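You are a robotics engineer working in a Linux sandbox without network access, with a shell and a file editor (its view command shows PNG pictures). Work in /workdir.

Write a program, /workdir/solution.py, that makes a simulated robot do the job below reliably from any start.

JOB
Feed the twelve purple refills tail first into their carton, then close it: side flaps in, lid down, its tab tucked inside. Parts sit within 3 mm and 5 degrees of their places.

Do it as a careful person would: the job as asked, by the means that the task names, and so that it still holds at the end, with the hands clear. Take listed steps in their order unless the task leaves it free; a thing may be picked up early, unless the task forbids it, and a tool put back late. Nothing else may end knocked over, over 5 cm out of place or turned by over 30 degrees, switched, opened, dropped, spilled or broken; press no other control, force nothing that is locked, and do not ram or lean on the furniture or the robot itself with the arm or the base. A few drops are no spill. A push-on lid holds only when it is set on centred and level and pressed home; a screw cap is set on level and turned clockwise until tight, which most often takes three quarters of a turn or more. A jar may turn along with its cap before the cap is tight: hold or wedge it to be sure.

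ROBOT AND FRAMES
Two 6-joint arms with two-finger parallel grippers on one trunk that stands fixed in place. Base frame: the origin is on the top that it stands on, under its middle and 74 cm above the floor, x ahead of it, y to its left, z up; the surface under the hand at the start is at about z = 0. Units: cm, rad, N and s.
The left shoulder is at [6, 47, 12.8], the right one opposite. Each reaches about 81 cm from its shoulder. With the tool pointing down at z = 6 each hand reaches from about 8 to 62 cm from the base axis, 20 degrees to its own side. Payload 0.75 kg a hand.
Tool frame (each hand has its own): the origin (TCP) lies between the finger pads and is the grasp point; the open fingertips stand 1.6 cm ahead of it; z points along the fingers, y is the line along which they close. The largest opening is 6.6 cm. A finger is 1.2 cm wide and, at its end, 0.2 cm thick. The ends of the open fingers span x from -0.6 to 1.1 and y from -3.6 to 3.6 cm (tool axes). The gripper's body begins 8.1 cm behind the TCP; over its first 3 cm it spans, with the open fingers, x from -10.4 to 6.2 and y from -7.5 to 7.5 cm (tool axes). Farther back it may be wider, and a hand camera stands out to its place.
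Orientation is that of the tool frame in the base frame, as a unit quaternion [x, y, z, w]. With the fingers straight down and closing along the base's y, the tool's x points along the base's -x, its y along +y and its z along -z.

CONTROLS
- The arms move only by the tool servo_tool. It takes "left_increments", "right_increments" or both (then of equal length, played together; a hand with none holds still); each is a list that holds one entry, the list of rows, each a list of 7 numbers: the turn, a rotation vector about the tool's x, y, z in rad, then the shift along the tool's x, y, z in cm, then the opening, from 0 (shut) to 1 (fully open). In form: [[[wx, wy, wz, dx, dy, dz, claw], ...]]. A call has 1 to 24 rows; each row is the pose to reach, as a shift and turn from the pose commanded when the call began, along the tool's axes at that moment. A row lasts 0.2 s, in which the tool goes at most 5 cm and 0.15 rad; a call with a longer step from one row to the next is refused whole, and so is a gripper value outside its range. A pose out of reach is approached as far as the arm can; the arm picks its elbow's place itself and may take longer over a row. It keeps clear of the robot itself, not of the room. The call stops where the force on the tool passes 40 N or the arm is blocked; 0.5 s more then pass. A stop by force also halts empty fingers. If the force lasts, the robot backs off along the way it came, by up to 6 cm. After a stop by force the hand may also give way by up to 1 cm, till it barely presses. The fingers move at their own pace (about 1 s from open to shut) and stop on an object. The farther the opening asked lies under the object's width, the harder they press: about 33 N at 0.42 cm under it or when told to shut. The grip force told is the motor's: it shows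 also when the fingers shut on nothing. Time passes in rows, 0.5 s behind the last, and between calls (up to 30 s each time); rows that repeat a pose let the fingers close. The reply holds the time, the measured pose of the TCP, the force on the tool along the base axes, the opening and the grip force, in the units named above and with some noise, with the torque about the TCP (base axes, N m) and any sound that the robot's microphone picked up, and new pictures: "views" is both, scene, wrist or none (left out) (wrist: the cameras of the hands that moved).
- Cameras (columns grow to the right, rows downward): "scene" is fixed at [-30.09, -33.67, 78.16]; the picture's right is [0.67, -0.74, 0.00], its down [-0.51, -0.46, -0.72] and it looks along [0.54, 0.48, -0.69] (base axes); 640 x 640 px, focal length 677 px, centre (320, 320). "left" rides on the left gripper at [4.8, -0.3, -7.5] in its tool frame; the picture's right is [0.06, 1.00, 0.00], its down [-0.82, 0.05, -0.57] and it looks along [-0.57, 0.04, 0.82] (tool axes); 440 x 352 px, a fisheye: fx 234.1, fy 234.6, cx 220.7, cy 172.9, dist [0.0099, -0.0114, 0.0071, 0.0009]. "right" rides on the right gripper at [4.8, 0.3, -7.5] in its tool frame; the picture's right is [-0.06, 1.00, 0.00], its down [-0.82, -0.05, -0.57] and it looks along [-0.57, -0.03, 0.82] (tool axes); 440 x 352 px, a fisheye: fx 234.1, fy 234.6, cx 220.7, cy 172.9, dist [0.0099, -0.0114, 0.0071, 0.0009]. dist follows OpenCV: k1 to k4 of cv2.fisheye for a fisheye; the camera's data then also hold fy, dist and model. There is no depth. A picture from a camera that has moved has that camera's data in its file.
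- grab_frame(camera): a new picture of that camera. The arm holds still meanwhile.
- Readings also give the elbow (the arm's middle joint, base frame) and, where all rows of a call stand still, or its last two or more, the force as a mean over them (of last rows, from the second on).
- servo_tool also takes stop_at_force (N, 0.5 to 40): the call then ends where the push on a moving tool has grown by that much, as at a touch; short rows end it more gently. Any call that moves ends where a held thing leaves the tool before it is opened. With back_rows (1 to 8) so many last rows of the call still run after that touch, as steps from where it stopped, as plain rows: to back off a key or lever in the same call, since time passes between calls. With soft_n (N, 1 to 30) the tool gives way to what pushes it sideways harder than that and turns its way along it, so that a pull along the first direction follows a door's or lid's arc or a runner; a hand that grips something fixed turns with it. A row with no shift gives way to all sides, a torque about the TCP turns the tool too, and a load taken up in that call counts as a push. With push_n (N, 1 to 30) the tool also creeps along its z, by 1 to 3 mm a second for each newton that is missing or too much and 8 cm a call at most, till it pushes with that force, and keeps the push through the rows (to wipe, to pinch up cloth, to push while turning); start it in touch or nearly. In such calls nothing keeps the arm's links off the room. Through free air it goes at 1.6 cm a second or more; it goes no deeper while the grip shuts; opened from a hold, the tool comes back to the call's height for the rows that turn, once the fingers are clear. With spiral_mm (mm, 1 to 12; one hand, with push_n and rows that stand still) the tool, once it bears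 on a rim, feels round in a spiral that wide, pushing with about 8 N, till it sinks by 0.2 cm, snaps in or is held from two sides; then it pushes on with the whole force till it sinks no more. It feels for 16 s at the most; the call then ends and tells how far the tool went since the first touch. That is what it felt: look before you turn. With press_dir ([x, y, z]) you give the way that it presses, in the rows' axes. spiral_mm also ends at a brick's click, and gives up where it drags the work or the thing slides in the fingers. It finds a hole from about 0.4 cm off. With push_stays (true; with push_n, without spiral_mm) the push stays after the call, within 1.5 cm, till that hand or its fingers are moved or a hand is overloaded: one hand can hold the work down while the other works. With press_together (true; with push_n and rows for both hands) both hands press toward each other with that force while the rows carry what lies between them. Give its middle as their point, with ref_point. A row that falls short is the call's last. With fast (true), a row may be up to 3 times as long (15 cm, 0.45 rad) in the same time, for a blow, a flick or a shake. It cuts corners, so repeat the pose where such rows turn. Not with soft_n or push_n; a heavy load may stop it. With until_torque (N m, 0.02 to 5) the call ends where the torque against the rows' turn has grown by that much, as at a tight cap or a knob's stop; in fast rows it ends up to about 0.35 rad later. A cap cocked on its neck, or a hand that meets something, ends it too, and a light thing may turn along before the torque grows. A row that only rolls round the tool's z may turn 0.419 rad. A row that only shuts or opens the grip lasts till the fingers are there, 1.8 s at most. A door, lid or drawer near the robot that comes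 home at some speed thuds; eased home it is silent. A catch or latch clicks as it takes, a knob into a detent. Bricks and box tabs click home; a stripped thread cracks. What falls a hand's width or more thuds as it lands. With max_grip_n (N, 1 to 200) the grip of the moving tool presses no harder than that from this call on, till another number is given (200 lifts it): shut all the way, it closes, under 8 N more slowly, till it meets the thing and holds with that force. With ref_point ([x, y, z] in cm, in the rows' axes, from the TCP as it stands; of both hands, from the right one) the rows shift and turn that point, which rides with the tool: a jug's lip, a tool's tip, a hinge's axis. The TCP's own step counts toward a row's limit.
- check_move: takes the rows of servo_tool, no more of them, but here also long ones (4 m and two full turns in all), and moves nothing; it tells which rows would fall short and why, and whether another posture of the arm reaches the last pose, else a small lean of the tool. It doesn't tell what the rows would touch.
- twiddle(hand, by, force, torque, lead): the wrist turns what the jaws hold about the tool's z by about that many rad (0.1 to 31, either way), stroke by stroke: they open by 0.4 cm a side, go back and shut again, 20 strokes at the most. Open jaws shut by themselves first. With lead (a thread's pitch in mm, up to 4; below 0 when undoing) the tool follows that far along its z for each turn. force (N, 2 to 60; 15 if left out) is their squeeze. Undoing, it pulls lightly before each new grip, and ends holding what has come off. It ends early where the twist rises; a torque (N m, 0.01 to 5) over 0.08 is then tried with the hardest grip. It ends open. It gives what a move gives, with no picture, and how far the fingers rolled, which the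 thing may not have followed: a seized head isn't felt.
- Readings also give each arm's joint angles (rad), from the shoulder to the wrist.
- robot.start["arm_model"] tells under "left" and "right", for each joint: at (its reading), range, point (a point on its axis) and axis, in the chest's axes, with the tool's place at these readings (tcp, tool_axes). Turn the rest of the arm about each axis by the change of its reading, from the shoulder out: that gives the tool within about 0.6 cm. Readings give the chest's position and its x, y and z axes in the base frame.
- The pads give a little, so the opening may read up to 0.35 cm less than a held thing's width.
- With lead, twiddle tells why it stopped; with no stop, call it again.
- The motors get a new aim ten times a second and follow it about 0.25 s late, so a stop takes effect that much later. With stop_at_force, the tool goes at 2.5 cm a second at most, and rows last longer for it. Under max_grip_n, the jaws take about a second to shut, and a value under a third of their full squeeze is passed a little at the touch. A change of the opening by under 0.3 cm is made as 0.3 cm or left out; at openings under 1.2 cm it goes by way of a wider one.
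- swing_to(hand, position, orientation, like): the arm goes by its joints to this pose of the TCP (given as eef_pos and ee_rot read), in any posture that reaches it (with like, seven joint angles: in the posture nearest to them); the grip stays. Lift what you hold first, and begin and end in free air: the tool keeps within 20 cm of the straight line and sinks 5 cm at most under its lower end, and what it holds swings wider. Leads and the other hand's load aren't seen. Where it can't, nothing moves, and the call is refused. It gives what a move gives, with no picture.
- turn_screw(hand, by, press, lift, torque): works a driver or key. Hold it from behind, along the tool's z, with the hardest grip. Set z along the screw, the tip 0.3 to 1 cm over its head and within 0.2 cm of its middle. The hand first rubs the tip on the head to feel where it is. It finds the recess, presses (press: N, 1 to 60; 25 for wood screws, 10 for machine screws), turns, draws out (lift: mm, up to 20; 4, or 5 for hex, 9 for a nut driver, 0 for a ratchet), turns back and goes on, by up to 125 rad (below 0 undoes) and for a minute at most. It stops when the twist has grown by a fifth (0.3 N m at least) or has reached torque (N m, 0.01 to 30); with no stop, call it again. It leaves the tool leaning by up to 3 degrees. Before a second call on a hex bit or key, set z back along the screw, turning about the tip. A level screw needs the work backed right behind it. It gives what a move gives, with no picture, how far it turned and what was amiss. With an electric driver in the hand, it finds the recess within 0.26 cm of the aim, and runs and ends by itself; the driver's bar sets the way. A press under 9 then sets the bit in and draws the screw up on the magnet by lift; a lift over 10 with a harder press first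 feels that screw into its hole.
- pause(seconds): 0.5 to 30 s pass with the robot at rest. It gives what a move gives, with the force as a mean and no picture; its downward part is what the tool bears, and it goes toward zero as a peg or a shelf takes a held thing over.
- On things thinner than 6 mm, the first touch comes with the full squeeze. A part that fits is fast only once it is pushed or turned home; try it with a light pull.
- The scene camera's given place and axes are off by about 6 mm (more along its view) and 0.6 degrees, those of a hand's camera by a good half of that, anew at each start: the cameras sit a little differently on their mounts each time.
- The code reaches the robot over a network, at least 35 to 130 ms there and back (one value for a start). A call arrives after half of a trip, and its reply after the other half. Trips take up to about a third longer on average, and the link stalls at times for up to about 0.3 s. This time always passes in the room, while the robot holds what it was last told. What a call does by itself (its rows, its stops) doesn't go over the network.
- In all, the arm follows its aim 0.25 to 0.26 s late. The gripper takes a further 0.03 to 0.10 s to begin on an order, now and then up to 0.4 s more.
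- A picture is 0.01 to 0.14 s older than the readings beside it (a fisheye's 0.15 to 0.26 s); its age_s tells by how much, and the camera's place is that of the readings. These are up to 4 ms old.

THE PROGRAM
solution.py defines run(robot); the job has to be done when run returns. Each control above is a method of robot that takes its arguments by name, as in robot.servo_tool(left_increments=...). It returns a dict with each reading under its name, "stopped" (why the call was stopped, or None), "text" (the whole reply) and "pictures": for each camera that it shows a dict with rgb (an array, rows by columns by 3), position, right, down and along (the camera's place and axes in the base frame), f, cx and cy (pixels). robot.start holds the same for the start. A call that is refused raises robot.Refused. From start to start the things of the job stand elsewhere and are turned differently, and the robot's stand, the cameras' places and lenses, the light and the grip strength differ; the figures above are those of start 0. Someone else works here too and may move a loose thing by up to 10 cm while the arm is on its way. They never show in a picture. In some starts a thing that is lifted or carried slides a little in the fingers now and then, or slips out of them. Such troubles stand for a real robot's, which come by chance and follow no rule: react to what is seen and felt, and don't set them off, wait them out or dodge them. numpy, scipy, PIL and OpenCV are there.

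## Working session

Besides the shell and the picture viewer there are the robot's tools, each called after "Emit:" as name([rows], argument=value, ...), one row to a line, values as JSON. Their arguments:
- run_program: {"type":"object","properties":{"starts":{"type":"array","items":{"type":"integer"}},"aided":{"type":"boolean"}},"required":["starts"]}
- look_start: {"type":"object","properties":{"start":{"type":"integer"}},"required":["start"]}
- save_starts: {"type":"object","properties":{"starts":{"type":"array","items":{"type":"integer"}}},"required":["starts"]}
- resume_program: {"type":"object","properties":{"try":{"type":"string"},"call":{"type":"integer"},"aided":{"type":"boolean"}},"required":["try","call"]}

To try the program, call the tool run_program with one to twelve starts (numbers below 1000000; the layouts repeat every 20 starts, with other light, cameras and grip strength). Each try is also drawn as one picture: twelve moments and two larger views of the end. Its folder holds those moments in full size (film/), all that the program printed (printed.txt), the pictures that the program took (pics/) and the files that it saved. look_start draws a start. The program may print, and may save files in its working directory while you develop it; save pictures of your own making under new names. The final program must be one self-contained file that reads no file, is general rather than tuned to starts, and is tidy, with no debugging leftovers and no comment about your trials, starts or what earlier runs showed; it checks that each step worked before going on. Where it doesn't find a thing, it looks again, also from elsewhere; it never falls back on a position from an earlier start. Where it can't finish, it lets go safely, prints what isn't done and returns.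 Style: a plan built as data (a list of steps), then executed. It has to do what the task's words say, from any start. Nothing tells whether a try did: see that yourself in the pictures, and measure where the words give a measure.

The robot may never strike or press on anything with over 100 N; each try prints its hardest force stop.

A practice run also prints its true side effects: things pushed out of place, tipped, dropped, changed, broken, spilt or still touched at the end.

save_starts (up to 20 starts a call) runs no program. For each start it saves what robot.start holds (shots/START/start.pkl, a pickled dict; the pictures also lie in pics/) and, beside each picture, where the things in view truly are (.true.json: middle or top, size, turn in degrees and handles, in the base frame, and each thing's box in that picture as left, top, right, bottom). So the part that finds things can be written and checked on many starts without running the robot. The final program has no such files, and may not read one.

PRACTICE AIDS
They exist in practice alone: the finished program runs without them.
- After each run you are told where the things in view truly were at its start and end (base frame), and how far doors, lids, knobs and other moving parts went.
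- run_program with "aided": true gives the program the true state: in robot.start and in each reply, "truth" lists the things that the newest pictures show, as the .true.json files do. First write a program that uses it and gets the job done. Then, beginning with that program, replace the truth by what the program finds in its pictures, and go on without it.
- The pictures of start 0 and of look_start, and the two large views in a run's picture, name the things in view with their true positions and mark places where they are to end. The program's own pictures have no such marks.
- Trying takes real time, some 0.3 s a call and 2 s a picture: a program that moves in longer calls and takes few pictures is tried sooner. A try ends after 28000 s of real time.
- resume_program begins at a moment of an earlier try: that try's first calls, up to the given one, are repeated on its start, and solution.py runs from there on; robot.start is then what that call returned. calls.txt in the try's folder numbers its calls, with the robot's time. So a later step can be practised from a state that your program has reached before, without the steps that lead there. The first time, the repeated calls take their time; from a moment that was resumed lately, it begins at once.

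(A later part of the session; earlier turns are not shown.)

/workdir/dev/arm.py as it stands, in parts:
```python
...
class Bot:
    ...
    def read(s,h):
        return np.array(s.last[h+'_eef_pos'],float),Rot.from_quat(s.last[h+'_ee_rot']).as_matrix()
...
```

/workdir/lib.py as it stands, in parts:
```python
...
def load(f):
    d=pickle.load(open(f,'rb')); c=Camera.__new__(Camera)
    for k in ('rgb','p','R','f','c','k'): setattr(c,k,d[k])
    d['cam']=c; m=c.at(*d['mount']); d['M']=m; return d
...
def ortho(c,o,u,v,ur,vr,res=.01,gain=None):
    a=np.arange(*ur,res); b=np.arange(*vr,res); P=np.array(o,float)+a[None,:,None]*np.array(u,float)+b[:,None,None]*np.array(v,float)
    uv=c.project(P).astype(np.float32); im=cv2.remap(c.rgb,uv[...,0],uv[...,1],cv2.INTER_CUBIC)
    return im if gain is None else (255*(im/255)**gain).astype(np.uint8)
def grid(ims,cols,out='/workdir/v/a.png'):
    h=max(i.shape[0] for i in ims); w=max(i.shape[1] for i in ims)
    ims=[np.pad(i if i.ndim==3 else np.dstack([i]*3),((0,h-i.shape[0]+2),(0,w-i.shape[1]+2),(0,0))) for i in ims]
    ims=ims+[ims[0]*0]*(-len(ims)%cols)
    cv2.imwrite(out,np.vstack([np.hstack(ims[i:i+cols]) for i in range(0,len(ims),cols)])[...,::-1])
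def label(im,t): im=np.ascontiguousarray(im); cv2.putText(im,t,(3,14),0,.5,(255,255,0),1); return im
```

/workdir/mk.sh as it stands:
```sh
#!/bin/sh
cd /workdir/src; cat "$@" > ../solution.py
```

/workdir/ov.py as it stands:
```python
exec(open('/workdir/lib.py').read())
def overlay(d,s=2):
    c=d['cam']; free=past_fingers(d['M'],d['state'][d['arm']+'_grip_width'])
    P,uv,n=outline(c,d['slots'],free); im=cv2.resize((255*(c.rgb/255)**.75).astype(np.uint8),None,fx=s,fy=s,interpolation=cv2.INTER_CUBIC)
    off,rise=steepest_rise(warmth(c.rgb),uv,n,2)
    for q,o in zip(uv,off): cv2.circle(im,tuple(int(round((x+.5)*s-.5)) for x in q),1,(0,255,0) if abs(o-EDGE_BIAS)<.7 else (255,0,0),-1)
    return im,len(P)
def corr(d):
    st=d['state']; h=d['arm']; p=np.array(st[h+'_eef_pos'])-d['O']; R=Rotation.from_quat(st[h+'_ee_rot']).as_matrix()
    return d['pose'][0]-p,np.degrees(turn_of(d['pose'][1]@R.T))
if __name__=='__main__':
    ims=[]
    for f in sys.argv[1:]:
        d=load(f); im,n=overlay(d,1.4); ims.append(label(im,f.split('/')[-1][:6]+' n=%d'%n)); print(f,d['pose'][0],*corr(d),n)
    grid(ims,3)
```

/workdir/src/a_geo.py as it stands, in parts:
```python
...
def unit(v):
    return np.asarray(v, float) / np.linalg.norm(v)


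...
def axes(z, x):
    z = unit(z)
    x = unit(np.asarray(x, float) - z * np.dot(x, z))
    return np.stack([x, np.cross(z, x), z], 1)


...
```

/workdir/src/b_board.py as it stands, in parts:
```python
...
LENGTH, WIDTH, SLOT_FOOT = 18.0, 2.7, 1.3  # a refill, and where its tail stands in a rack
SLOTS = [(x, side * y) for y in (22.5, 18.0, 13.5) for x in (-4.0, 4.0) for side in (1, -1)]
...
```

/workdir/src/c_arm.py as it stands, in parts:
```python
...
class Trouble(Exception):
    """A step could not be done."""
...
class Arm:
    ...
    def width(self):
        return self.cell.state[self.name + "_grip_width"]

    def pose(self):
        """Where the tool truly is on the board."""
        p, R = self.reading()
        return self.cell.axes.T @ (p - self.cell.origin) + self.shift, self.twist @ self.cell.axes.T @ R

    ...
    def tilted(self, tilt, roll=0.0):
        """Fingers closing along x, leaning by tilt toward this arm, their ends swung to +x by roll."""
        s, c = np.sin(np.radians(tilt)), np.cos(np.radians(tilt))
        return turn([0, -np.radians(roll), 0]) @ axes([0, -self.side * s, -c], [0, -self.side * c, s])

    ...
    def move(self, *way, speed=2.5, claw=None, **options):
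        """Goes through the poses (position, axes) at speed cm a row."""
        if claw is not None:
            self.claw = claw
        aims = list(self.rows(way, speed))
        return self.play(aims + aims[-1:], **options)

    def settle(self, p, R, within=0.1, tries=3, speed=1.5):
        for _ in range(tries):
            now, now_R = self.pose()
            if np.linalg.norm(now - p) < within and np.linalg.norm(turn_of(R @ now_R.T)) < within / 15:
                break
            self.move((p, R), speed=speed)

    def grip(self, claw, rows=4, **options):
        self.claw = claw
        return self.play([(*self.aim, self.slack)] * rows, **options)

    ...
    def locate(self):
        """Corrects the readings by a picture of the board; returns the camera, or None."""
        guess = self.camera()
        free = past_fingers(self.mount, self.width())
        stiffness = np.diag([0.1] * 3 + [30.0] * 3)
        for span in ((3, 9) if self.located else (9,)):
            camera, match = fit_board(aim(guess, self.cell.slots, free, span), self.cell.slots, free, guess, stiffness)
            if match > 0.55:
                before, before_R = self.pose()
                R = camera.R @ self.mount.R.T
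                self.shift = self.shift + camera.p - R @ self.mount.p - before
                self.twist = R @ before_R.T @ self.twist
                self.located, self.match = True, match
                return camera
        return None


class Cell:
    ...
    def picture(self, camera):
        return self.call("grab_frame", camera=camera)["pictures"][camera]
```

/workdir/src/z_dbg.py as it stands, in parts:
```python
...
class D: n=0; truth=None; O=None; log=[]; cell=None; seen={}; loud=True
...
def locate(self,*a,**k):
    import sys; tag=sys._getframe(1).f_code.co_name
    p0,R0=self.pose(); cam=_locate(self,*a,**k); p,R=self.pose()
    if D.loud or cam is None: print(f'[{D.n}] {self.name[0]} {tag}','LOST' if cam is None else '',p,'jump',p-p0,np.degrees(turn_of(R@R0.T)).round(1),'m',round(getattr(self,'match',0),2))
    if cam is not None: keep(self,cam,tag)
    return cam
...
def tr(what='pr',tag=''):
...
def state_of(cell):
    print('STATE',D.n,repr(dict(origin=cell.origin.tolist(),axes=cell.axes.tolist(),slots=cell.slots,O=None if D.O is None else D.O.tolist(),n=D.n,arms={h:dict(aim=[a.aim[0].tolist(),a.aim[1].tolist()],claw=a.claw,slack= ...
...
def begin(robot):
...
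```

View /workdir/start0/pics/000_scene.png

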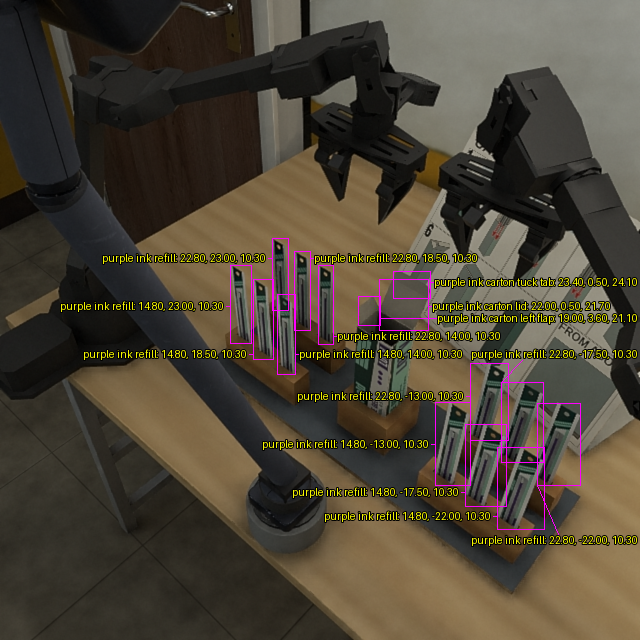

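```bash
cd /workdir && cat > t16.py <<'E'
exec(open('/workdir/ov.py').read().split("if __name__")[0])
ims=[]
for f in ['0145_l_must','0148_l_must','0210_l_must','0213_l_must','0080_l_must','0083_l_must']:
    d=load(f'runs/014_start0/{f}.pkl'); im,n=overlay(d,1.4); ims.append(label(im,f+' n=%d'%n)); print(f,d['pose'][0],*corr(d),n)
grid(ims,2)
E
python3 t16.py
```

```text
0145_l_must [-3.44 18.66 22.41] [ 0.17 -0.05 -0.77] [ 2.1  -4.7  -2.13] 211
0148_l_must [-4.19 18.45 18.75] [ 0.1  -0.05 -0.77] [ 2.17 -4.93 -2.52] 195
0210_l_must [ 4.28 19.02 21.8 ] [-0.04  0.65 -1.07] [ 2.33 -3.83 -2.4 ] 126
0213_l_must [ 3.93 18.29 18.85] [-0.23  0.42 -1.1 ] [ 0.77 -3.78 -2.99] 75
0080_l_must [ 4.55 23.17 21.62] [-0.14  0.13 -1.08] [ 3.85 -3.39 -2.36] 160
0083_l_must [ 3.83 23.06 18.9 ] [-0.21  0.14 -1.13] [ 3.87 -3.26 -2.8 ] 166
```

View /workdir/v/a.png

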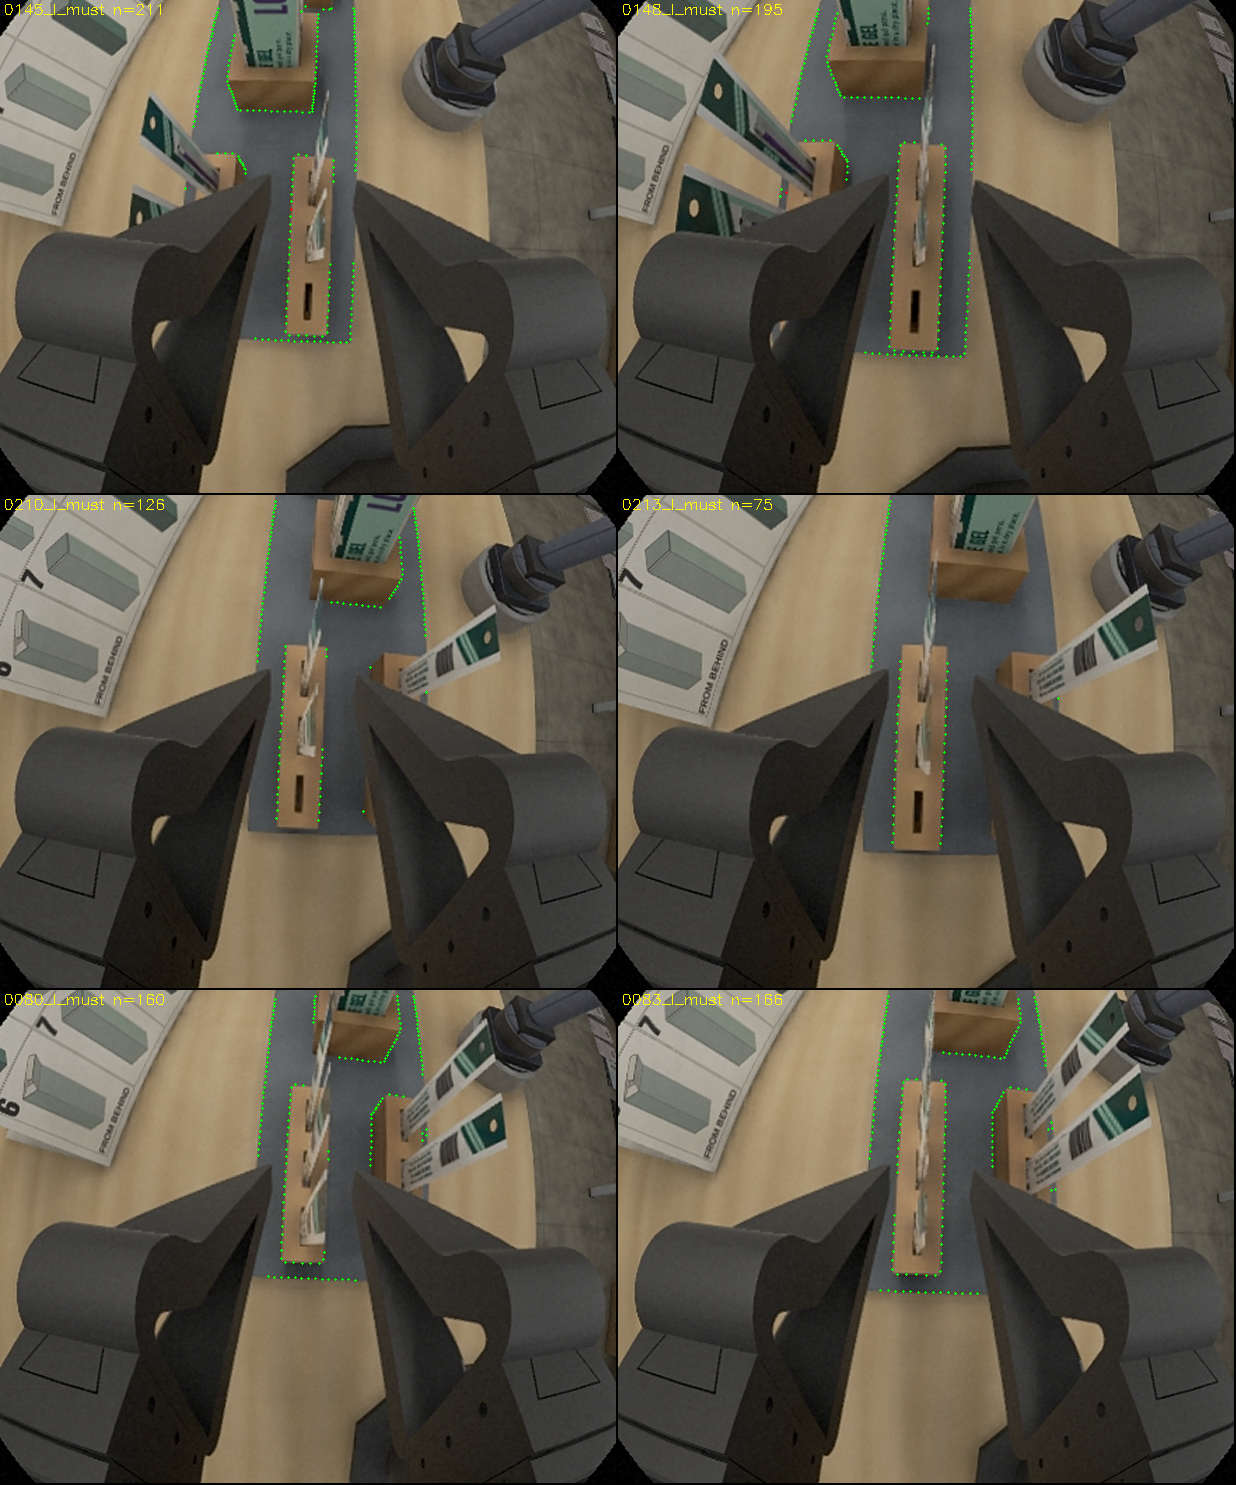

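```bash
cd /workdir && cat > t16.py <<'E'
exec(open('/workdir/ov.py').read().split("if __name__")[0])
for f in sorted(glob.glob('runs/014_start0/*_l_*.pkl'))[-12:]:
    d=load(f); print(f[-16:],abs(d['R']@d['R'].T-np.eye(3)).max())
E
python3 t16.py
```

```text
/0109_l_must.pkl 4.323083525299698e-07
/0145_l_must.pkl 1.2881085855560324e-06
/0148_l_must.pkl 3.8620661018539104e-06
/0153_l_must.pkl 1.1703692057062142e-05
/0155_l_must.pkl 3.50226479930504e-05
/0159_l_must.pkl 0.00010482745083841234
/0162_l_must.pkl 0.00031544006267838625
/0164_l_must.pkl 0.0009478729359467559
/0168_l_must.pkl 0.0028375922800541035
/0172_l_must.pkl 0.008504249682996498
/0210_l_must.pkl 0.025176153215572428
/0213_l_must.pkl 0.07586540560014722
```

```bash
cd /workdir && sed -i 's/self.twist = R @ before_R.T @ self.twist/self.twist = turn(turn_of(R @ before_R.T @ self.twist))/' src/c_arm.py && cat > src/e10.py <<'E'
def run(robot):
    D.loud=False
    cell=begin(robot); L,Rr=cell.arms.values()
    for a in (L,Rr): a.move(([0,25*a.side,29],a.tilted(40)))
    try: fill(cell)
    except Trouble as e: print('TROUBLE',e)
    cell.picture('scene'); tr()
    state_of(cell)
def must(a):
    if a.locate() is None: raise Trouble('lost')
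def sink(a,pose):
    for attempt in range(4):
        z=a.pose()[0][2]
        if a.move(pose,speed=.5,stop_at_force=14): return True
        if attempt and z-a.pose()[0][2]<.3: break
    return False
def fill(cell):
    L,Rr=cell.arms.values()
    for i,(sx,sy) in enumerate(SLOTS):
        a,o=(L,Rr) if sy>0 else (Rr,L); sg=a.side; R=a.tilted(40); k=i//2
        g=np.array([sx,sy+.5*sg,18.9])
        a.move(([sx,sy,26],R),(g+[0,0,3.4],R),claw=.4); must(a); a.settle(g+[0,0,3.4],R,.3,1)
        a.move((g,R),speed=1.2); must(a); a.settle(g,R,.15,2)
        a.grip(0,5); p,Rt=a.pose()
        if a.width()<.03: raise Trouble('missed')
        foot=Rt.T@(np.array([sx,sy,SLOT_FOOT])-p); foot[1]=0; up=Rt.T@[0,0,1.]; up[1]=0; up=unit(up)
        cell.slots.remove((sx,sy))
        def held(f,lean=0):
            Q=axes([np.sin(np.radians(lean)),0,np.cos(np.radians(lean))],[0,1,0])@axes(up,R.T@[0,1,0]).T
            return np.array(f,float)-Q@foot,Q
        def say(tag):
            p,Rt=a.pose(); c=p+Rt@(foot+9*up); t=min((np.array(t['centre'])-D.O for t in D.truth if 'refill' in t['name']),key=lambda v:np.linalg.norm(v-c),default=c*np.nan)
            print(i,tag,(p+Rt@foot).round(1),'t-p',(t-c).round(1),end=' ' if tag=='over' else '')
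            if a.width()<.03: raise Trouble('dropped')
        def bring(f,within,n=3,speed=1.5):
            for _ in range(n):
                must(a); p,Rt=a.pose()
                if np.linalg.norm((p+Rt@foot-f)*[1,.5,.3])<within: break
                a.settle(*held(f),within*.5,1,speed=speed)
        a.move((p+[0,0,6],Rt),speed=1.2)
        xf=1.55-.62*k; xe=max(xf-.5,-1.55); y=-1.33*sg; ye=y*.6
        a.move(held([sx,sy,24.5]),held([-.5,6*sg,24.5]),held([xe,0,24]))
        bring([xe,ye,22.5],.25); say('over')
        a.move(held([xe,ye,21]),speed=1); a.settle(*held([xe,ye,21]),.1)
        for z,x,yy,look in ((18.5,xe,ye,0),(15.5,xe,y,1),(12,xe,y,0),(8,xe,y,1),(5.5,xe,y,1)):
            ok=sink(a,held([x,yy,z]))
            if look: must(a)
            if not ok: say('jam'); tr(); raise Trouble('jam')
        f=[xf,y,5.3 if k==0 else 3.8]
        a.settle(*held(f),.07,1,speed=.3); bring(f,.1,2,.3); say('down')
        a.grip(.12,4); p,Rt=a.pose(); a.move((p+[0,0,2.5],Rt),speed=1); a.move(([0,0,26],R),claw=1); must(a); 
        if i%4==3: tr('r')
        else: print()
        a.move(([0,25*sg,29],R))
E
./mk.sh a_geo.py b_board.py c_arm.py z_dbg.py e10.py
```

```text
(no output)
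```

Emit:
run_program(starts=[0,1], aided=true)

```text
start 0: the program ran to its end; ended at 502 s after 394 calls; force stops 0; side effects: dozen refill is still touched; picture: runs/015_start0/film.png
truly, at the start (base frame, cm): purple ink refill middle [14.8, 14.0, 10.3], turned 180.0 degrees; purple ink refill middle [22.8, 14.0, 10.3], turned 180.0 degrees; purple ink refill middle [14.8, 18.5, 10.3], turned 180.0 degrees; purple ink refill middle [22.8, 18.5, 10.3], turned 180.0 degrees; purple ink refill middle [14.8, 23.0, 10.3], turned 180.0 degrees; purple ink refill middle [22.8, 23.0, 10.3], turned 180.0 degrees; purple ink refill middle [14.8, -13.0, 10.3], turned 180.0 degrees; purple ink refill middle [22.8, -13.0, 10.3], turned 180.0 degrees; purple ink refill middle [14.8, -17.5, 10.3], turned 180.0 degrees; purple ink refill middle [22.8, -17.5, 10.3], turned 180.0 degrees; purple ink refill middle [14.8, -22.0, 10.3], turned 180.0 degrees; purple ink refill middle [22.8, -22.0, 10.3], turned 180.0 degrees; purple ink carton tuck tab middle [23.4, 0.5, 24.1], turned to 12.0 degrees (shut 100.0, open 0.0); purple ink carton lid middle [22.0, 0.5, 21.7], turned to 122.0 degrees (shut 0.0, open 150.0); purple ink carton right flap middle [19.0, -2.7, 21.0], turned to 118.0 degrees (shut 0.0, open 140.0); purple ink carton left flap middle [19.0, 3.6, 21.1], turned to 112.0 degrees (shut 0.0, open 140.0)
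truly, at the end (base frame, cm): purple ink refill middle [18.5, -0.8, 10.5], turned 179.0 degrees; purple ink refill middle [17.6, -0.4, 10.5], turned -173.0 degrees; purple ink refill middle [19.6, -0.8, 10.5], turned 179.0 degrees; purple ink refill middle [19.0, -0.8, 10.5], turned 179.0 degrees; purple ink refill middle [20.7, -0.5, 10.5], turned 178.0 degrees; purple ink refill middle [20.2, -0.7, 10.5], turned 174.0 degrees; purple ink refill middle [18.4, 1.7, 10.5], turned 178.0 degrees; purple ink refill middle [17.5, 1.5, 28.4], turned -6.0 degrees; purple ink refill middle [19.5, 1.5, 10.5], turned 176.0 degrees; purple ink refill middle [18.9, 1.7, 10.5], turned 175.0 degrees; purple ink refill middle [16.7, 1.3, 10.5], turned 9.0 degrees; purple ink refill middle [20.1, 1.7, 10.5], turned 174.0 degrees; purple ink carton tuck tab middle [23.1, 0.5, 24.3], turned to 12.0 degrees (shut 100.0, open 0.0); purple ink carton lid middle [21.9, 0.5, 21.8], turned to 118.3 degrees (shut 0.0, open 150.0); purple ink carton left flap middle [18.9, 3.5, 21.1], turned to 112.1 degrees (shut 0.0, open 140.0); purple ink carton right flap middle [18.9, -2.7, 21.0], turned to 118.1 degrees (shut 0.0, open 140.0)
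truly, parts that move: purple ink carton tuck tab turns from 100 (shut) to 0 (open) degrees: 12 at the start, 12 to 12 on the way, 12 at the end; purple ink carton lid turns from 0 (shut) to 150 (open) degrees: 122 at the start, 118.3 to 122 on the way, 118.3 at the end; purple ink carton right flap turns from 0 (shut) to 140 (open) degrees: 118 at the start, 118 to 118.1 on the way, 118.1 at the end; purple ink carton left flap turns from 0 (shut) to 140 (open) degrees: 112 at the start, 112 to 112.1 on the way, 112.1 at the end
0 over [ 1.1 -1.2 22.7] t-p [ 0.2 -0.1 -0.2] 0 down [ 1.6 -1.3  5.2] t-p [ 0.  -0.1  0.1]
1 over [ 1.1  1.  22.5] t-p [ 0.1 -0.2 -0.1] 1 down [1.5 1.4 5.4] t-p [ 0.3  0.  -0.1]
2 over [ 0.4 -0.5 22.3] t-p [ 0.3 -0.2 -0.1] 2 down [ 0.9 -1.3  3.8] t-p [ 0.   0.  -0.1]
3 over [ 0.4  1.2 22.4] t-p [ 0.2 -0.  -0.1] 3 down [1.  1.3 3.8] t-p [ 0.  0. -0.][145]     (2 -0.9 10.5|90) (1.4 -1 10.5|88) (0.8 1.1 10.5|90) (-0.9 0.8 10.4|98)
4 over [-0.2 -1.  22.5] t-p [ 0.3 -0.2 -0.2] 4 down [ 0.5 -1.4  3.8] t-p [-0.3  0.2 -0.1]
5 over [-0.2  1.1 22.5] t-p [-0.1  0.  -0.1] 5 down [0.3 1.  3.6] t-p [ 0.1  0.  -0.1]
6 over [-0.8 -0.7 22.6] t-p [ 0.  -0.  -0.1] 6 down [-0.3 -1.5  3.7] t-p [ 0.   0.3 -0.1]
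7 over [-0.8  0.7 22.6] t-p [-0.  -0.  -0.1] 7 down [-0.2  1.3  3.9] t-p [-0.1 -0.2 -0.1][279]     (2 -0.9 10.5|90) (1.5 -1 10.5|90) (0.9 -1.2 10.5|89) (0.2 -1.2 10.5|88) (1.2 1.1 10.5|89) (0.6 1 10.5|88) (-0.5 1.1 10.5|90) (-1.7 0.8 10.5|93)
8 over [-1.4 -0.8 22.5] t-p [-0.1  0.  -0.2] 8 down [-1.1 -1.4  3.9] t-p [ 0.4  0.3 -0.3]
9 over [-1.4  1.1 22.6] t-p [-0.4 -0.1 -0.2] 9 down [-0.9  1.4  3.7] t-p [-0.1 -0.   0.1]
10 over [-1.5 -0.9 22.5] t-p [-0.2  0.  -0.2] 10 down [-1.7 -1.4  3.8] t-p [ 0.1  0.2 -0.1]
11 over [-1.4  1.  22.5] t-p [-0.2 -0.1 -0.1] [391] STOP stopped in row 8 (right hand): the force on the tool changed by as muc
[392] STOP stopped in row 6 (right hand): the force on the tool changed by as muc
[393] r must LOST [-1.44  0.74 36.81] jump [0. 0. 0.] [0. 0. 0.] m 0.94
TROUBLE lost
[394]    {'hinge': [2.0, 0.0, 20.1], 'left flap': 112.1, 'lid': 118.3, 'right flap': 118.1, 'tuck tab': 12.0} (1.9 -1 10.5|89) (1.4 -1.2 10.5|89) (0.8 -1.3 10.5|88) (0.2 -1.3 10.5|87) (-0.3 -1.3 10.5|86) (-1.2 -0.9 10.5|87) (1.3 1.2 10.5|88) (0.7 1 10.5|87) (0.1 1.2 10.5|86) (-0.4 1.2 10.5|86) (-1.3 1 28.4|92) (-2.1 0.8 10.5|90)

start 1: the program ran to its end; ended at 405 s after 326 calls; force stops 0; side effects: dozen refill is still touched; picture: runs/015_start1/film.png
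truly, at the start (base frame, cm): purple ink refill middle [14.8, 14.0, 10.3], turned -180.0 degrees; purple ink refill middle [22.8, 14.0, 10.3], turned -180.0 degrees; purple ink refill middle [14.8, 18.5, 10.3], turned -180.0 degrees; purple ink refill middle [22.8, 18.5, 10.3], turned -180.0 degrees; purple ink refill middle [14.8, 23.0, 10.3], turned -180.0 degrees; purple ink refill middle [22.8, 23.0, 10.3], turned -180.0 degrees; purple ink refill middle [14.8, -13.0, 10.3], turned -180.0 degrees; purple ink refill middle [22.8, -13.0, 10.3], turned -180.0 degrees; purple ink refill middle [14.8, -17.5, 10.3], turned -180.0 degrees; purple ink refill middle [22.8, -17.5, 10.3], turned -180.0 degrees; purple ink refill middle [14.8, -22.0, 10.3], turned -180.0 degrees; purple ink refill middle [22.8, -22.0, 10.3], turned -180.0 degrees; purple ink carton tuck tab middle [23.4, 0.5, 24.1], turned to 12.0 degrees (shut 100.0, open 0.0); purple ink carton lid middle [22.0, 0.5, 21.7], turned to 122.0 degrees (shut 0.0, open 150.0); purple ink carton left flap middle [18.9, 3.6, 21.1], turned to 112.0 degrees (shut 0.0, open 140.0); purple ink carton right flap middle [19.0, -2.7, 21.0], turned to 118.0 degrees (shut 0.0, open 140.0)
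truly, at the end (base frame, cm): purple ink refill middle [18.2, -0.7, 10.5], turned -177.0 degrees; purple ink refill middle [22.8, 14.0, 10.3], turned -4.0 degrees; purple ink refill middle [19.4, -0.7, 10.5], turned -173.0 degrees; purple ink refill middle [18.9, -0.6, 10.5], turned -178.0 degrees; purple ink refill middle [20.8, -0.4, 10.5], turned -37.0 degrees; purple ink refill middle [19.9, -0.3, 10.5], turned -48.0 degrees; purple ink refill middle [17.1, 1.5, 28.5], turned -1.0 degrees; purple ink refill middle [22.8, -13.0, 10.3], turned -4.0 degrees; purple ink refill middle [19.2, 1.7, 10.5], turned -174.0 degrees; purple ink refill middle [18.6, 1.6, 10.5], turned -178.0 degrees; purple ink refill middle [20.4, 0.7, 10.5], turned -37.0 degrees; purple ink refill middle [17.1, 1.8, 10.5], turned -175.0 degrees; purple ink carton tuck tab middle [23.2, 0.6, 24.3], turned to 12.0 degrees (shut 100.0, open 0.0); purple ink carton lid middle [21.9, 0.6, 21.7], turned to 119.2 degrees (shut 0.0, open 150.0); purple ink carton left flap middle [18.9, 3.6, 21.1], turned to 112.1 degrees (shut 0.0, open 140.0); purple ink carton right flap middle [18.9, -2.6, 21.0], turned to 118.5 degrees (shut 0.0, open 140.0)
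truly, parts that move: purple ink carton tuck tab turns from 100 (shut) to 0 (open) degrees: 12 at the start, 12 to 12 on the way, 12 at the end; purple ink carton lid turns from 0 (shut) to 150 (open) degrees: 122 at the start, 119.2 to 122 on the way, 119.2 at the end; purple ink carton left flap turns from 0 (shut) to 140 (open) degrees: 112 at the start, 112 to 112.1 on the way, 112.1 at the end; purple ink carton right flap turns from 0 (shut) to 140 (open) degrees: 118 at the start, 118 to 118.5 on the way, 118.5 at the end
0 over [ 1.1 -1.1 22.6] t-p [ 0.1  0.  -0.2] 0 down [ 1.6 -1.3  5.2] t-p [ 0.1 -0.1  0.1]
1 over [ 1.   0.8 22.6] t-p [ 0.1  0.2 -0.2] 1 down [1.4 1.3 5.3] t-p [ 0.3 -0.2 -0.3]
2 over [ 0.5 -1.  22.5] t-p [-0.1 -0.1 -0.1] 2 down [ 0.9 -1.5  3.7] t-p [ 0.2  0.4 -0.1]
3 over [ 0.2  0.9 22.3] t-p [ 0.1  0.2 -0.1] 3 down [1.  1.3 3.6] t-p [-0.1 -0.1  0. ][144]     (2.1 -1 10.5|90) (1.2 -0.9 10.5|90) (1.7 0.2 10.5|90) (-0.7 1.1 10.4|99)
4 over [-0.2 -1.2 22.5] t-p [ 0.   0.  -0.2] 4 down [ 0.4 -1.5  3.9] t-p [-0.2  0.5 -0.2]
5 over [-0.3  1.1 22.3] t-p [-0.   0.1 -0.1] 5 down [0.3 1.2 3.5] t-p [-0.  -0.1 -0. ]
6 over [-1.  -0.9 22.4] t-p [ 0.  -0.1 -0.2] 6 down [-0.3 -1.2  3.6] t-p [0.1 0.1 0. ]
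7 over [-1.   1.  22.4] t-p [ 0.   0.1 -0.1] 7 down [-0.3  1.3  3.7] t-p [ 0.  -0.2 -0.2][274]     (2.1 -0.9 10.5|90) (1.2 -0.8 10.5|90) (0.6 -1.1 10.5|90) (0 -1 10.5|90) (1.7 0.2 10.5|90) (0.3 1.2 10.5|90) (-0.5 1.1 10.5|90) (-1.8 1.3 10.5|92)
8 over [-1.4 -1.  22.5] t-p [-0.2  0.1 -0.2] 8 down [-1.  -1.3  3.7] t-p [-0.1 -0.   0.1]
9 over [-1.5  1.1 22.5] t-p [-0.4 -0.1 -0.2] [323] STOP stopped in row 7 (right hand): the force on the tool changed by as muc
[324] STOP stopped in row 6 (right hand): the force on the tool changed by as muc
9 jam [-1.2  2.6 19.6] t-p [-0.3 -0.9 -0. ][325]    {'hinge': [2.0, 0.1, 20.1], 'left flap': 112.1, 'lid': 119.2, 'right flap': 118.5, 'tuck tab': 12.0} (2 -0.9 10.5|90) (1.1 -0.8 10.5|90) (0.6 -1.2 10.5|89) (0.1 -1.1 10.5|88) (-0.6 -1.2 10.5|87) (1.6 0.2 10.5|90) (0.4 1.2 10.5|89) (-0.2 1.1 10.5|88) (-1.7 1 28.5|92) (-1.7 1.3 10.5|89)
TROUBLE jam
[326]    {'hinge': [2.0, 0.1, 20.1], 'left flap': 112.1, 'lid': 119.2, 'right flap': 118.5, 'tuck tab': 12.0} (2 -0.9 10.5|90) (1.1 -0.8 10.5|90) (0.6 -1.2 10.5|89) (0.1 -1.1 10.5|88) (-0.6 -1.2 10.5|87) (1.6 0.2 10.5|90) (0.4 1.2 10.5|89) (-0.2 1.1 10.5|88) (-1.7 1 28.5|92) (-1.7 1.3 10.5|89)
```

```bash
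cd /workdir && cat > t17.py <<'E'
exec(open('/workdir/lib.py').read())
ims=[]
for run in sys.argv[1:]:
  for f in sorted(glob.glob(f'runs/{run}/*.pkl')):
    d=load(f); p=d['pose'][0]
    if abs(p[1])<1.5 and abs(p[2]-26)<1.5 and d['state'][d['arm']+'_grip_width']>5:
        im=ortho(d['cam'],[0,0,19.5],[0,-1,0],[-1,0,0],(-4,4),(-3.5,3.5),.03,gain=.7)
        ims.append(label(im,f.split('/')[-1][:6]))
grid(ims,6)
E
python3 t17.py 015_start0 015_start1
```

```text
(no output)
```

View /workdir/v/a.png

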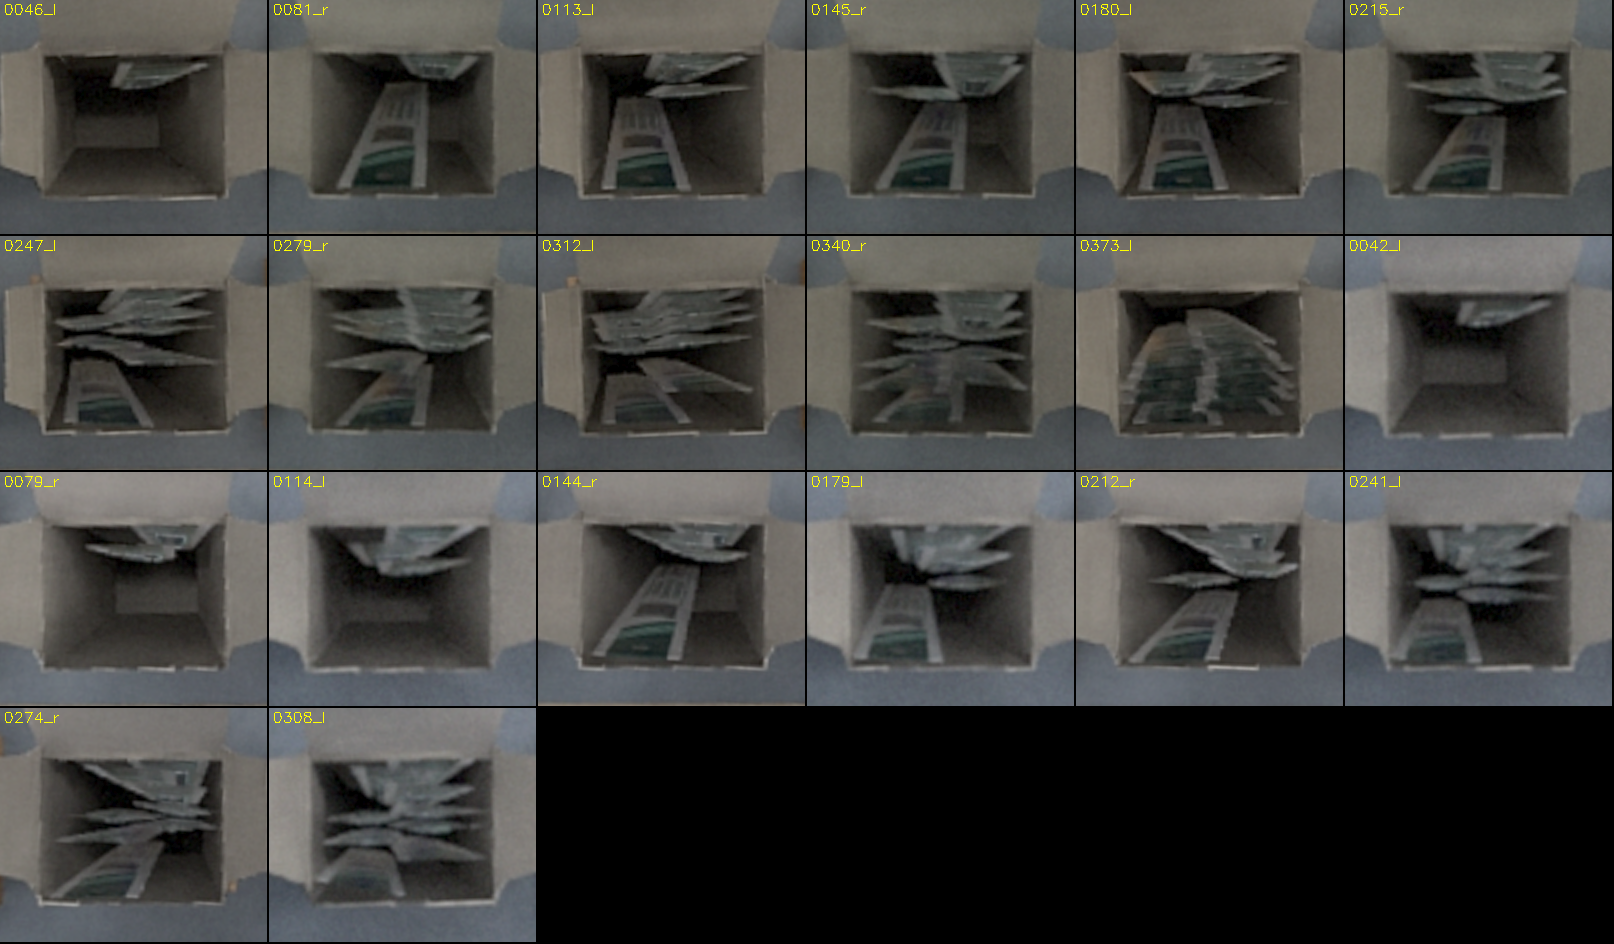

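```bash
cd /workdir && cat > t18.py <<'E'
exec(open('/workdir/lib.py').read())
d=load('runs/015_start0/0145_r_must.pkl')
for t in d['truth'][:20]:
    c=np.array(t['centre'])-d['O']
    if abs(c[1])<5: print({k:v for k,v in t.items() if k not in('box',)})
for run in ('015_start0','015_start1'):
  for f in sorted(glob.glob(f'runs/{run}/*.pkl'))[:50]:
    d=load(f)
    if not d['truth']: continue
    r=[(*(np.array(t['centre'])-d['O']).round(1),t['tilt']) for t in d['truth'] if 'refill' in t['name'] and abs(t['centre'][1]-d['O'][1])<4]
    if r and d['pose'][0][2]<27: print(f[-15:-9],d['pose'][0].round(1),' '.join('(%g %g %g|%g)'%q for q in sorted(r,key=lambda r:(r[1]>0,-r[0]))))
E
python3 t18.py
```

```text
{'name': 'purple ink refill', 'centre': [20.8, -0.4, 10.5], 'size': [18.0, 2.7, 0.4], 'yaw': 177.0, 'tilt': 90, 'foot_top_z': [1.5, 19.5]}
{'name': 'purple ink refill', 'centre': [20.2, -0.5, 10.5], 'size': [18.0, 2.7, 0.4], 'yaw': 176.0, 'tilt': 88, 'foot_top_z': [1.5, 19.5]}
{'name': 'purple ink refill', 'centre': [17.9, 1.3, 10.4], 'size': [18.0, 2.7, 0.4], 'yaw': 0.0, 'tilt': 98, 'foot_top_z': [1.5, 19.4]}
{'name': 'purple ink refill', 'centre': [19.6, 1.6, 10.5], 'size': [18.0, 2.7, 0.4], 'yaw': 180.0, 'tilt': 90, 'foot_top_z': [1.5, 19.5]}
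{'name': 'purple ink carton tuck tab', 'centre': [23.4, 0.5, 24.2], 'handles': [[23.7, 0.5, 24.6]], 'moves': 'turns', 'axis': [0.0, -1.0, 0.0], 'pivot': [23.2, 0.5, 23.5], 'now': 12.0, 'shut_open': [100.0, 0.0]}
{'name': 'purple ink carton lid', 'centre': [22.1, 0.5, 21.7], 'handles': [[23.2, 0.5, 23.3]], 'moves': 'turns', 'axis': [0.0, 1.0, 0.0], 'pivot': [20.9, 0.5, 20.1], 'now': 121.3, 'shut_open': [0.0, 150.0]}
{'name': 'purple ink carton left flap', 'centre': [19.0, 3.6, 21.1], 'handles': [[18.9, 3.9, 21.7]], 'moves': 'turns', 'axis': [-1.0, 0.0, 0.0], 'pivot': [18.9, 3.2, 20.1], 'now': 112.0, 'shut_open': [0.0, 140.0]}
{'name': 'purple ink carton right flap', 'centre': [19.0, -2.6, 21.0], 'handles': [[18.9, -3.0, 21.7]], 'moves': 'turns', 'axis': [1.0, 0.0, 0.0], 'pivot': [18.9, -2.1, 20.1], 'now': 118.0, 'shut_open': [0.0, 140.0]}
0036_l [ 0.8 -0.5 25.6] (0.8 -1.2 17.1|90)
0038_l [ 1.  -0.6 23.1] (1 -1.2 14.7|90)
0040_l [ 1.4 -0.7 22.6] (1.5 -1.3 14.2|90)
0042_l [ 1.6 -0.8 22.7] (1.6 -1.4 14.3|90)
0046_l [-0.1 -0.3 26.4] (1.6 -1 10.5|90)
0049_r [ -3.9 -22.8  22.6] (1.6 -1 10.5|90)
0052_r [ -3.9 -23.   18.7] (1.6 -1 10.5|90)
0070_r [ 1.   0.6 25.3] (1.6 -1 10.5|90) (1 1.2 17.2|90)
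0072_r [ 1.   0.9 22.7] (1.6 -0.8 10.5|90) (1 1.4 14.4|90)
0074_r [ 1.5  0.8 22.3] (1.9 -0.9 10.5|88) (1.4 1.2 14.1|90)
0076_r [ 1.7  0.9 22.4] (2 -0.8 10.5|90) (1.8 1.4 14.3|90)
0081_r [ 0.2  0.1 26.2] (2 -0.9 10.5|90) (-0.3 0.7 10.3|102)
0084_l [ 4.4 23.4 21.6] (2 -0.9 10.5|90) (-0.3 0.7 10.3|102)
0087_l [ 3.8 23.  18.7] (2 -0.9 10.5|90) (-0.3 0.7 10.3|102)
0103_l [ 0.2 -0.2 25.6] (2 -0.9 10.5|90) (0.2 -1.1 17.1|90) (-0.5 0.7 10.4|100)
0105_l [ 0.4 -0.7 23.3] (2 -1 10.5|90) (0.5 -1.4 14.7|90) (-0.6 0.6 10.4|100)
0107_l [ 0.8 -0.8 21.4] (2 -1 10.5|90) (0.8 -1.4 12.7|90) (-0.7 0.6 10.4|99)
0109_l [ 0.9 -0.9 21.4] (2 -1 10.5|90) (0.9 -1.4 12.7|90) (-0.7 0.6 10.4|99)
0113_l [ 0.1  0.  25.9] (2 -1 10.5|90) (1 -1.1 10.5|90) (-0.7 0.7 10.4|99)
0116_r [  4.4 -23.3  21.8] (2 -1 10.5|90) (1 -1.1 10.5|90) (-0.7 0.7 10.4|99)
0119_r [  3.9 -23.1  18.7] (2 -1 10.5|90) (1 -1.1 10.5|90) (-0.7 0.7 10.4|99)
0137_r [ 0.3  0.7 25.5] (2 -0.9 10.5|90) (1 -1 10.5|90) (0.2 1.2 17|90) (-0.7 0.8 10.4|99)
0139_r [ 0.3  0.8 23.1] (2 -0.8 10.5|90) (1 -1 10.5|90) (0.2 1.3 14.6|90) (-0.9 0.8 10.4|98)
0141_r [ 1.   0.9 21.3] (2 -0.8 10.5|90) (1.4 -1 10.5|88) (1 1.4 12.8|90) (-0.9 0.8 10.4|98)
0145_r [ 0.   0.  26.1] (2 -0.9 10.5|90) (1.4 -1 10.5|88) (0.8 1.1 10.5|90) (-0.9 0.8 10.4|98)
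0148_l [-3.4 18.6 22.3] (2 -0.9 10.5|90) (1.4 -1 10.5|88) (0.8 1.1 10.5|90) (-0.9 0.8 10.4|98)
0151_l [-4.2 18.5 18.8] (2 -0.9 10.5|90) (1.4 -1 10.5|88) (0.1 0 10.7|0) (0.8 1.1 10.5|90) (-0.9 0.8 10.4|98)
0169_l [-0.3 -0.4 26.1] (2 -0.9 10.5|90) (1.4 -1 10.5|88) (-0.3 -1.1 17.2|90) (0.7 1.1 10.5|90) (-1 0.7 10.4|98)
0034_l [ 1.  -0.6 25.6] (1.1 -1.3 17|90)
0036_l [ 1.  -0.6 23.3] (1 -1.4 14.8|90)
0038_l [ 1.5 -0.8 22.8] (1.6 -1.4 14.3|90)
0042_l [ 0.2 -0.1 26.3] (1.6 -0.9 10.5|90)
0045_r [ -4.1 -22.7  22.8] (1.6 -0.9 10.5|90)
0048_r [ -4.  -22.8  18.7] (1.6 -0.9 10.5|90)
0068_r [ 0.8  0.8 25.5] (1.6 -0.7 10.6|90) (0.9 1.3 17|90)
0070_r [ 0.9  1.  23.1] (1.6 -0.8 10.5|90) (0.9 1.4 14.7|90)
0072_r [ 1.5  1.  22.8] (1.9 -0.7 10.5|88) (1.4 1.4 14.3|89)
0074_r [ 1.7  0.9 22.5] (2.1 -1 10.5|90) (1.7 1.1 14|90)
0079_r [ 0.3 -0.1 26.1] (2.1 -1 10.5|90) (1.3 0.2 10.5|90)
0082_l [ 3.7 22.4 22.9] (2.1 -1 10.5|90) (1.3 0.2 10.5|90)
0085_l [ 4.  22.9 18.6] (2.1 -1 10.5|90) (1.3 0.2 10.5|90)
0103_l [ 0.5 -0.6 25.3] (2.1 -1 10.5|90) (0.5 -1.3 17|90) (1.3 0.1 10.5|90)
0105_l [ 0.4 -0.6 23.1] (2.1 -1.1 10.5|90) (0.4 -1.3 14.7|90) (1.4 0.1 10.5|90)
0107_l [ 0.8 -0.7 21.1] (2.1 -1.1 10.5|90) (1.4 0 10.5|90) (0.8 -1.4 12.8|90)
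0109_l [ 1.  -0.6 20.8] (2.1 -1 10.5|90) (1.1 -1.1 12.6|90) (1.6 0.2 10.5|89)
0114_l [ 0.  -0.2 26.2] (2.1 -0.9 10.5|90) (0.9 -0.7 10.5|90) (1.5 0.2 10.5|90)
0117_r [  4.  -23.   21.8] (2.1 -0.9 10.5|90) (0.9 -0.7 10.5|90) (1.5 0.2 10.5|90)
0120_r [  4.1 -22.9  18.8] (2.1 -0.9 10.5|90) (0.9 -0.7 10.5|90) (1.5 0.2 10.5|90)
0134_r [ 0.2  0.7 25.4] (2.1 -0.8 10.6|90) (0.9 -0.6 10.6|90) (1.5 0.4 10.6|90) (0.2 1.2 17|90)
0136_r [ 0.4  0.7 23.2] (2.1 -0.9 10.5|90) (0.9 -0.7 10.5|90) (1.5 0.3 10.5|90) (0.4 1.3 14.8|90)
0138_r [ 0.7  1.1 21.2] (2.1 -0.8 10.6|90) (1.1 -0.6 10.6|89) (1.6 0.3 10.5|89) (0.7 1.5 12.7|90)
0140_r [ 0.9  1.1 21.1] (2.1 -0.9 10.5|90) (1.3 -0.8 10.5|90) (1.7 0.2 10.5|90) (0.9 1.3 12.6|90)
0144_r [ 0.5 -0.1 26.2] (2.1 -1 10.5|90) (1.2 -0.9 10.5|90) (1.7 0.2 10.5|90) (-0.7 1.1 10.4|99)
0147_l [-4.4 18.2 22.2] (2.1 -1 10.5|90) (1.2 -0.9 10.5|90) (1.7 0.2 10.5|90) (-0.7 1.1 10.4|99)
0150_l [-3.8 18.4 18.9] (2.1 -1 10.5|90) (1.2 -0.9 10.5|90) (0.1 0 10.7|0) (1.7 0.2 10.5|90) (-0.7 1.1 10.4|99)
0168_l [-0.1 -0.5 24.9] (2.1 -1 10.5|90) (1.2 -0.9 10.5|90) (-0.2 -1.3 16.8|90) (1.7 0.1 10.5|90) (-0.9 1.2 10.4|97)
```

View /workdir/runs/015_start0/film.png

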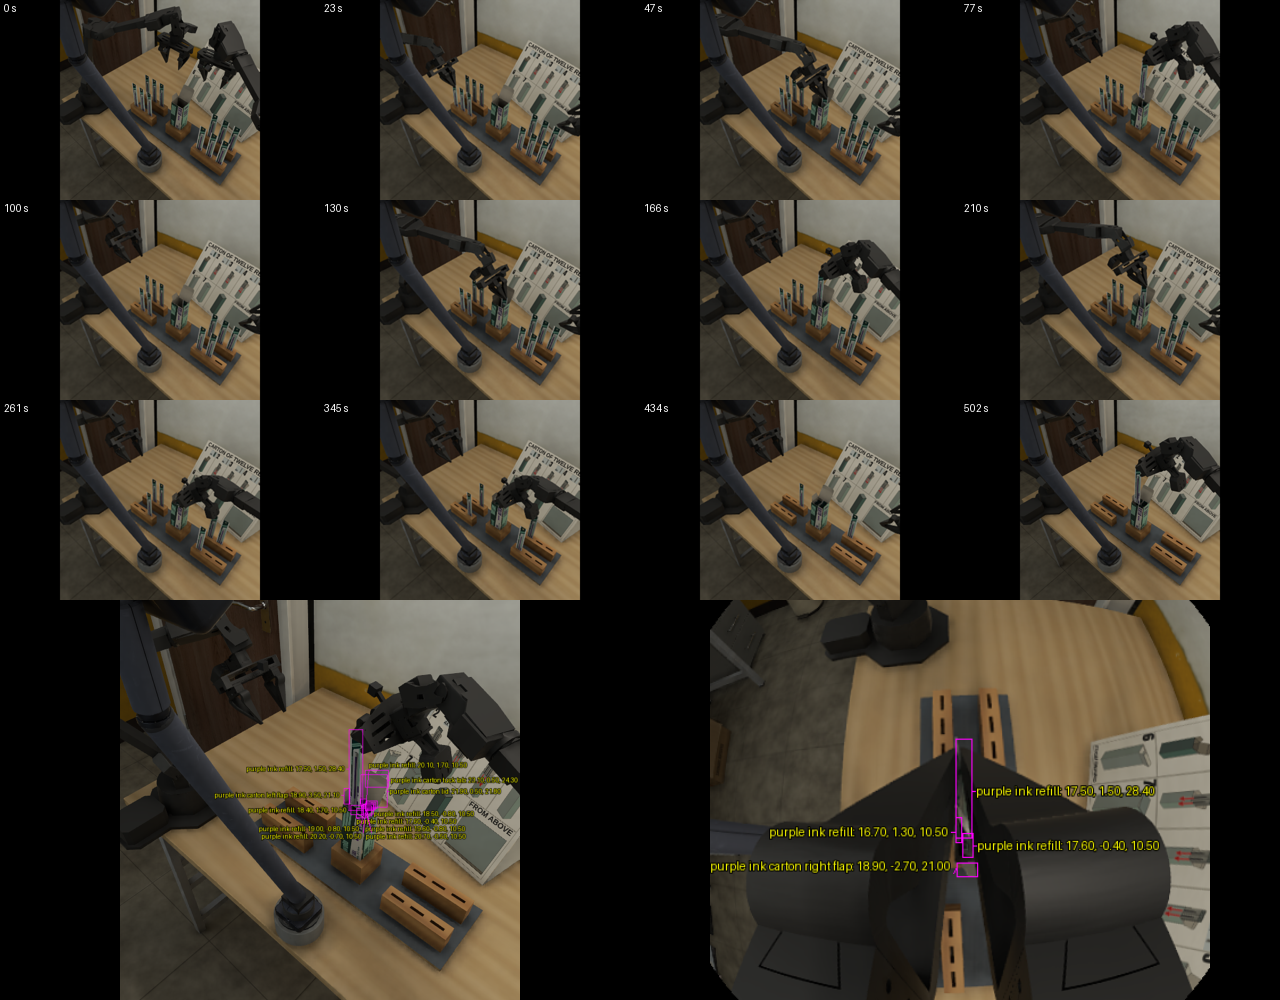

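```bash
cd /workdir && ls v dev | head -80; cat t15.py | head -30; ls runs/003_start0/pics runs/004_start0/pics| head -40
```

```text
dev:
arm.py
base.py
e1.py
e2.py
e3.py
e4.py
e6.py
fit.py
hand.py

v:
a.png
b.png
sheet.pkl
exec(open('lib.py').read())
ims=pickle.load(open('v/sheet.pkl','rb'))
def dlt(P,uv):
    A=[]
    for X,(u,v) in zip(P,uv):
        X=np.r_[X,1]; A+=[np.r_[X,0*X,-u*X],np.r_[0*X,X,-v*X]]
    return np.linalg.svd(np.array(A))[2][-1].reshape(3,4)
def pr(M,P):
    q=np.concatenate([P,np.ones_like(P[...,:1])],-1)@M.T; return q[...,:2]/q[...,2:]
a,b=2.1,2.75
P=np.array([(-a,b,0),(-a,-b,0),(a,-b,0),(a,b,0),(-a,b,-18.7),(-a,-b,-18.7),(a,-b,-18.7)])
uv=(np.array([(1309,277),(1421,308),(1476,254),(1370,225),(1339,698),(1456,721),(1516,654)])-[1122,0])/.66
M=dlt(P,uv/500); M[:2]*=500; print(pr(M,P)-uv)
xs=np.arange(3,-3,-.008); ys=np.arange(3.4,-3.4,-.008)
out=[]
for z in (0,-.6):
    G=np.stack(np.broadcast_arrays(xs[:,None],ys[None,:],z),-1); q=pr(M,G).astype(np.float32)
    im=cv2.remap(ims[7],q[...,0],q[...,1],cv2.INTER_CUBIC); im=np.clip((im.astype(float)-40)*2.2,0,255).astype(np.uint8)
    for x in np.arange(-2.5,2.6,.5):
        r=int((3-x)/.008); cv2.line(im,(0,r),(25,r),(255,255,0),1); cv2.putText(im,'%g'%x,(28,r+4),0,.45,(255,255,0),1)
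    out.append(im)
grid(out,2)
runs/003_start0/pics:
000_left.json
000_left.png
000_right.json
000_right.png
000_scene.json
000_scene.png
003_right.json
003_right.png
006_right.json
006_right.png
008_right.json
008_right.png
012_left.json
012_left.png
014_left.json
014_left.png
016_left.json
016_left.png
019_left.json
019_left.png
021_left.json
021_left.png
023_left.json
023_left.png
026_left.json
026_left.png
028_left.json
028_left.png
029_scene.json
029_scene.png

runs/004_start0/pics:
000_left.json
000_left.png
000_right.json
000_right.png
000_scene.json
000_scene.png
005_left.json
```

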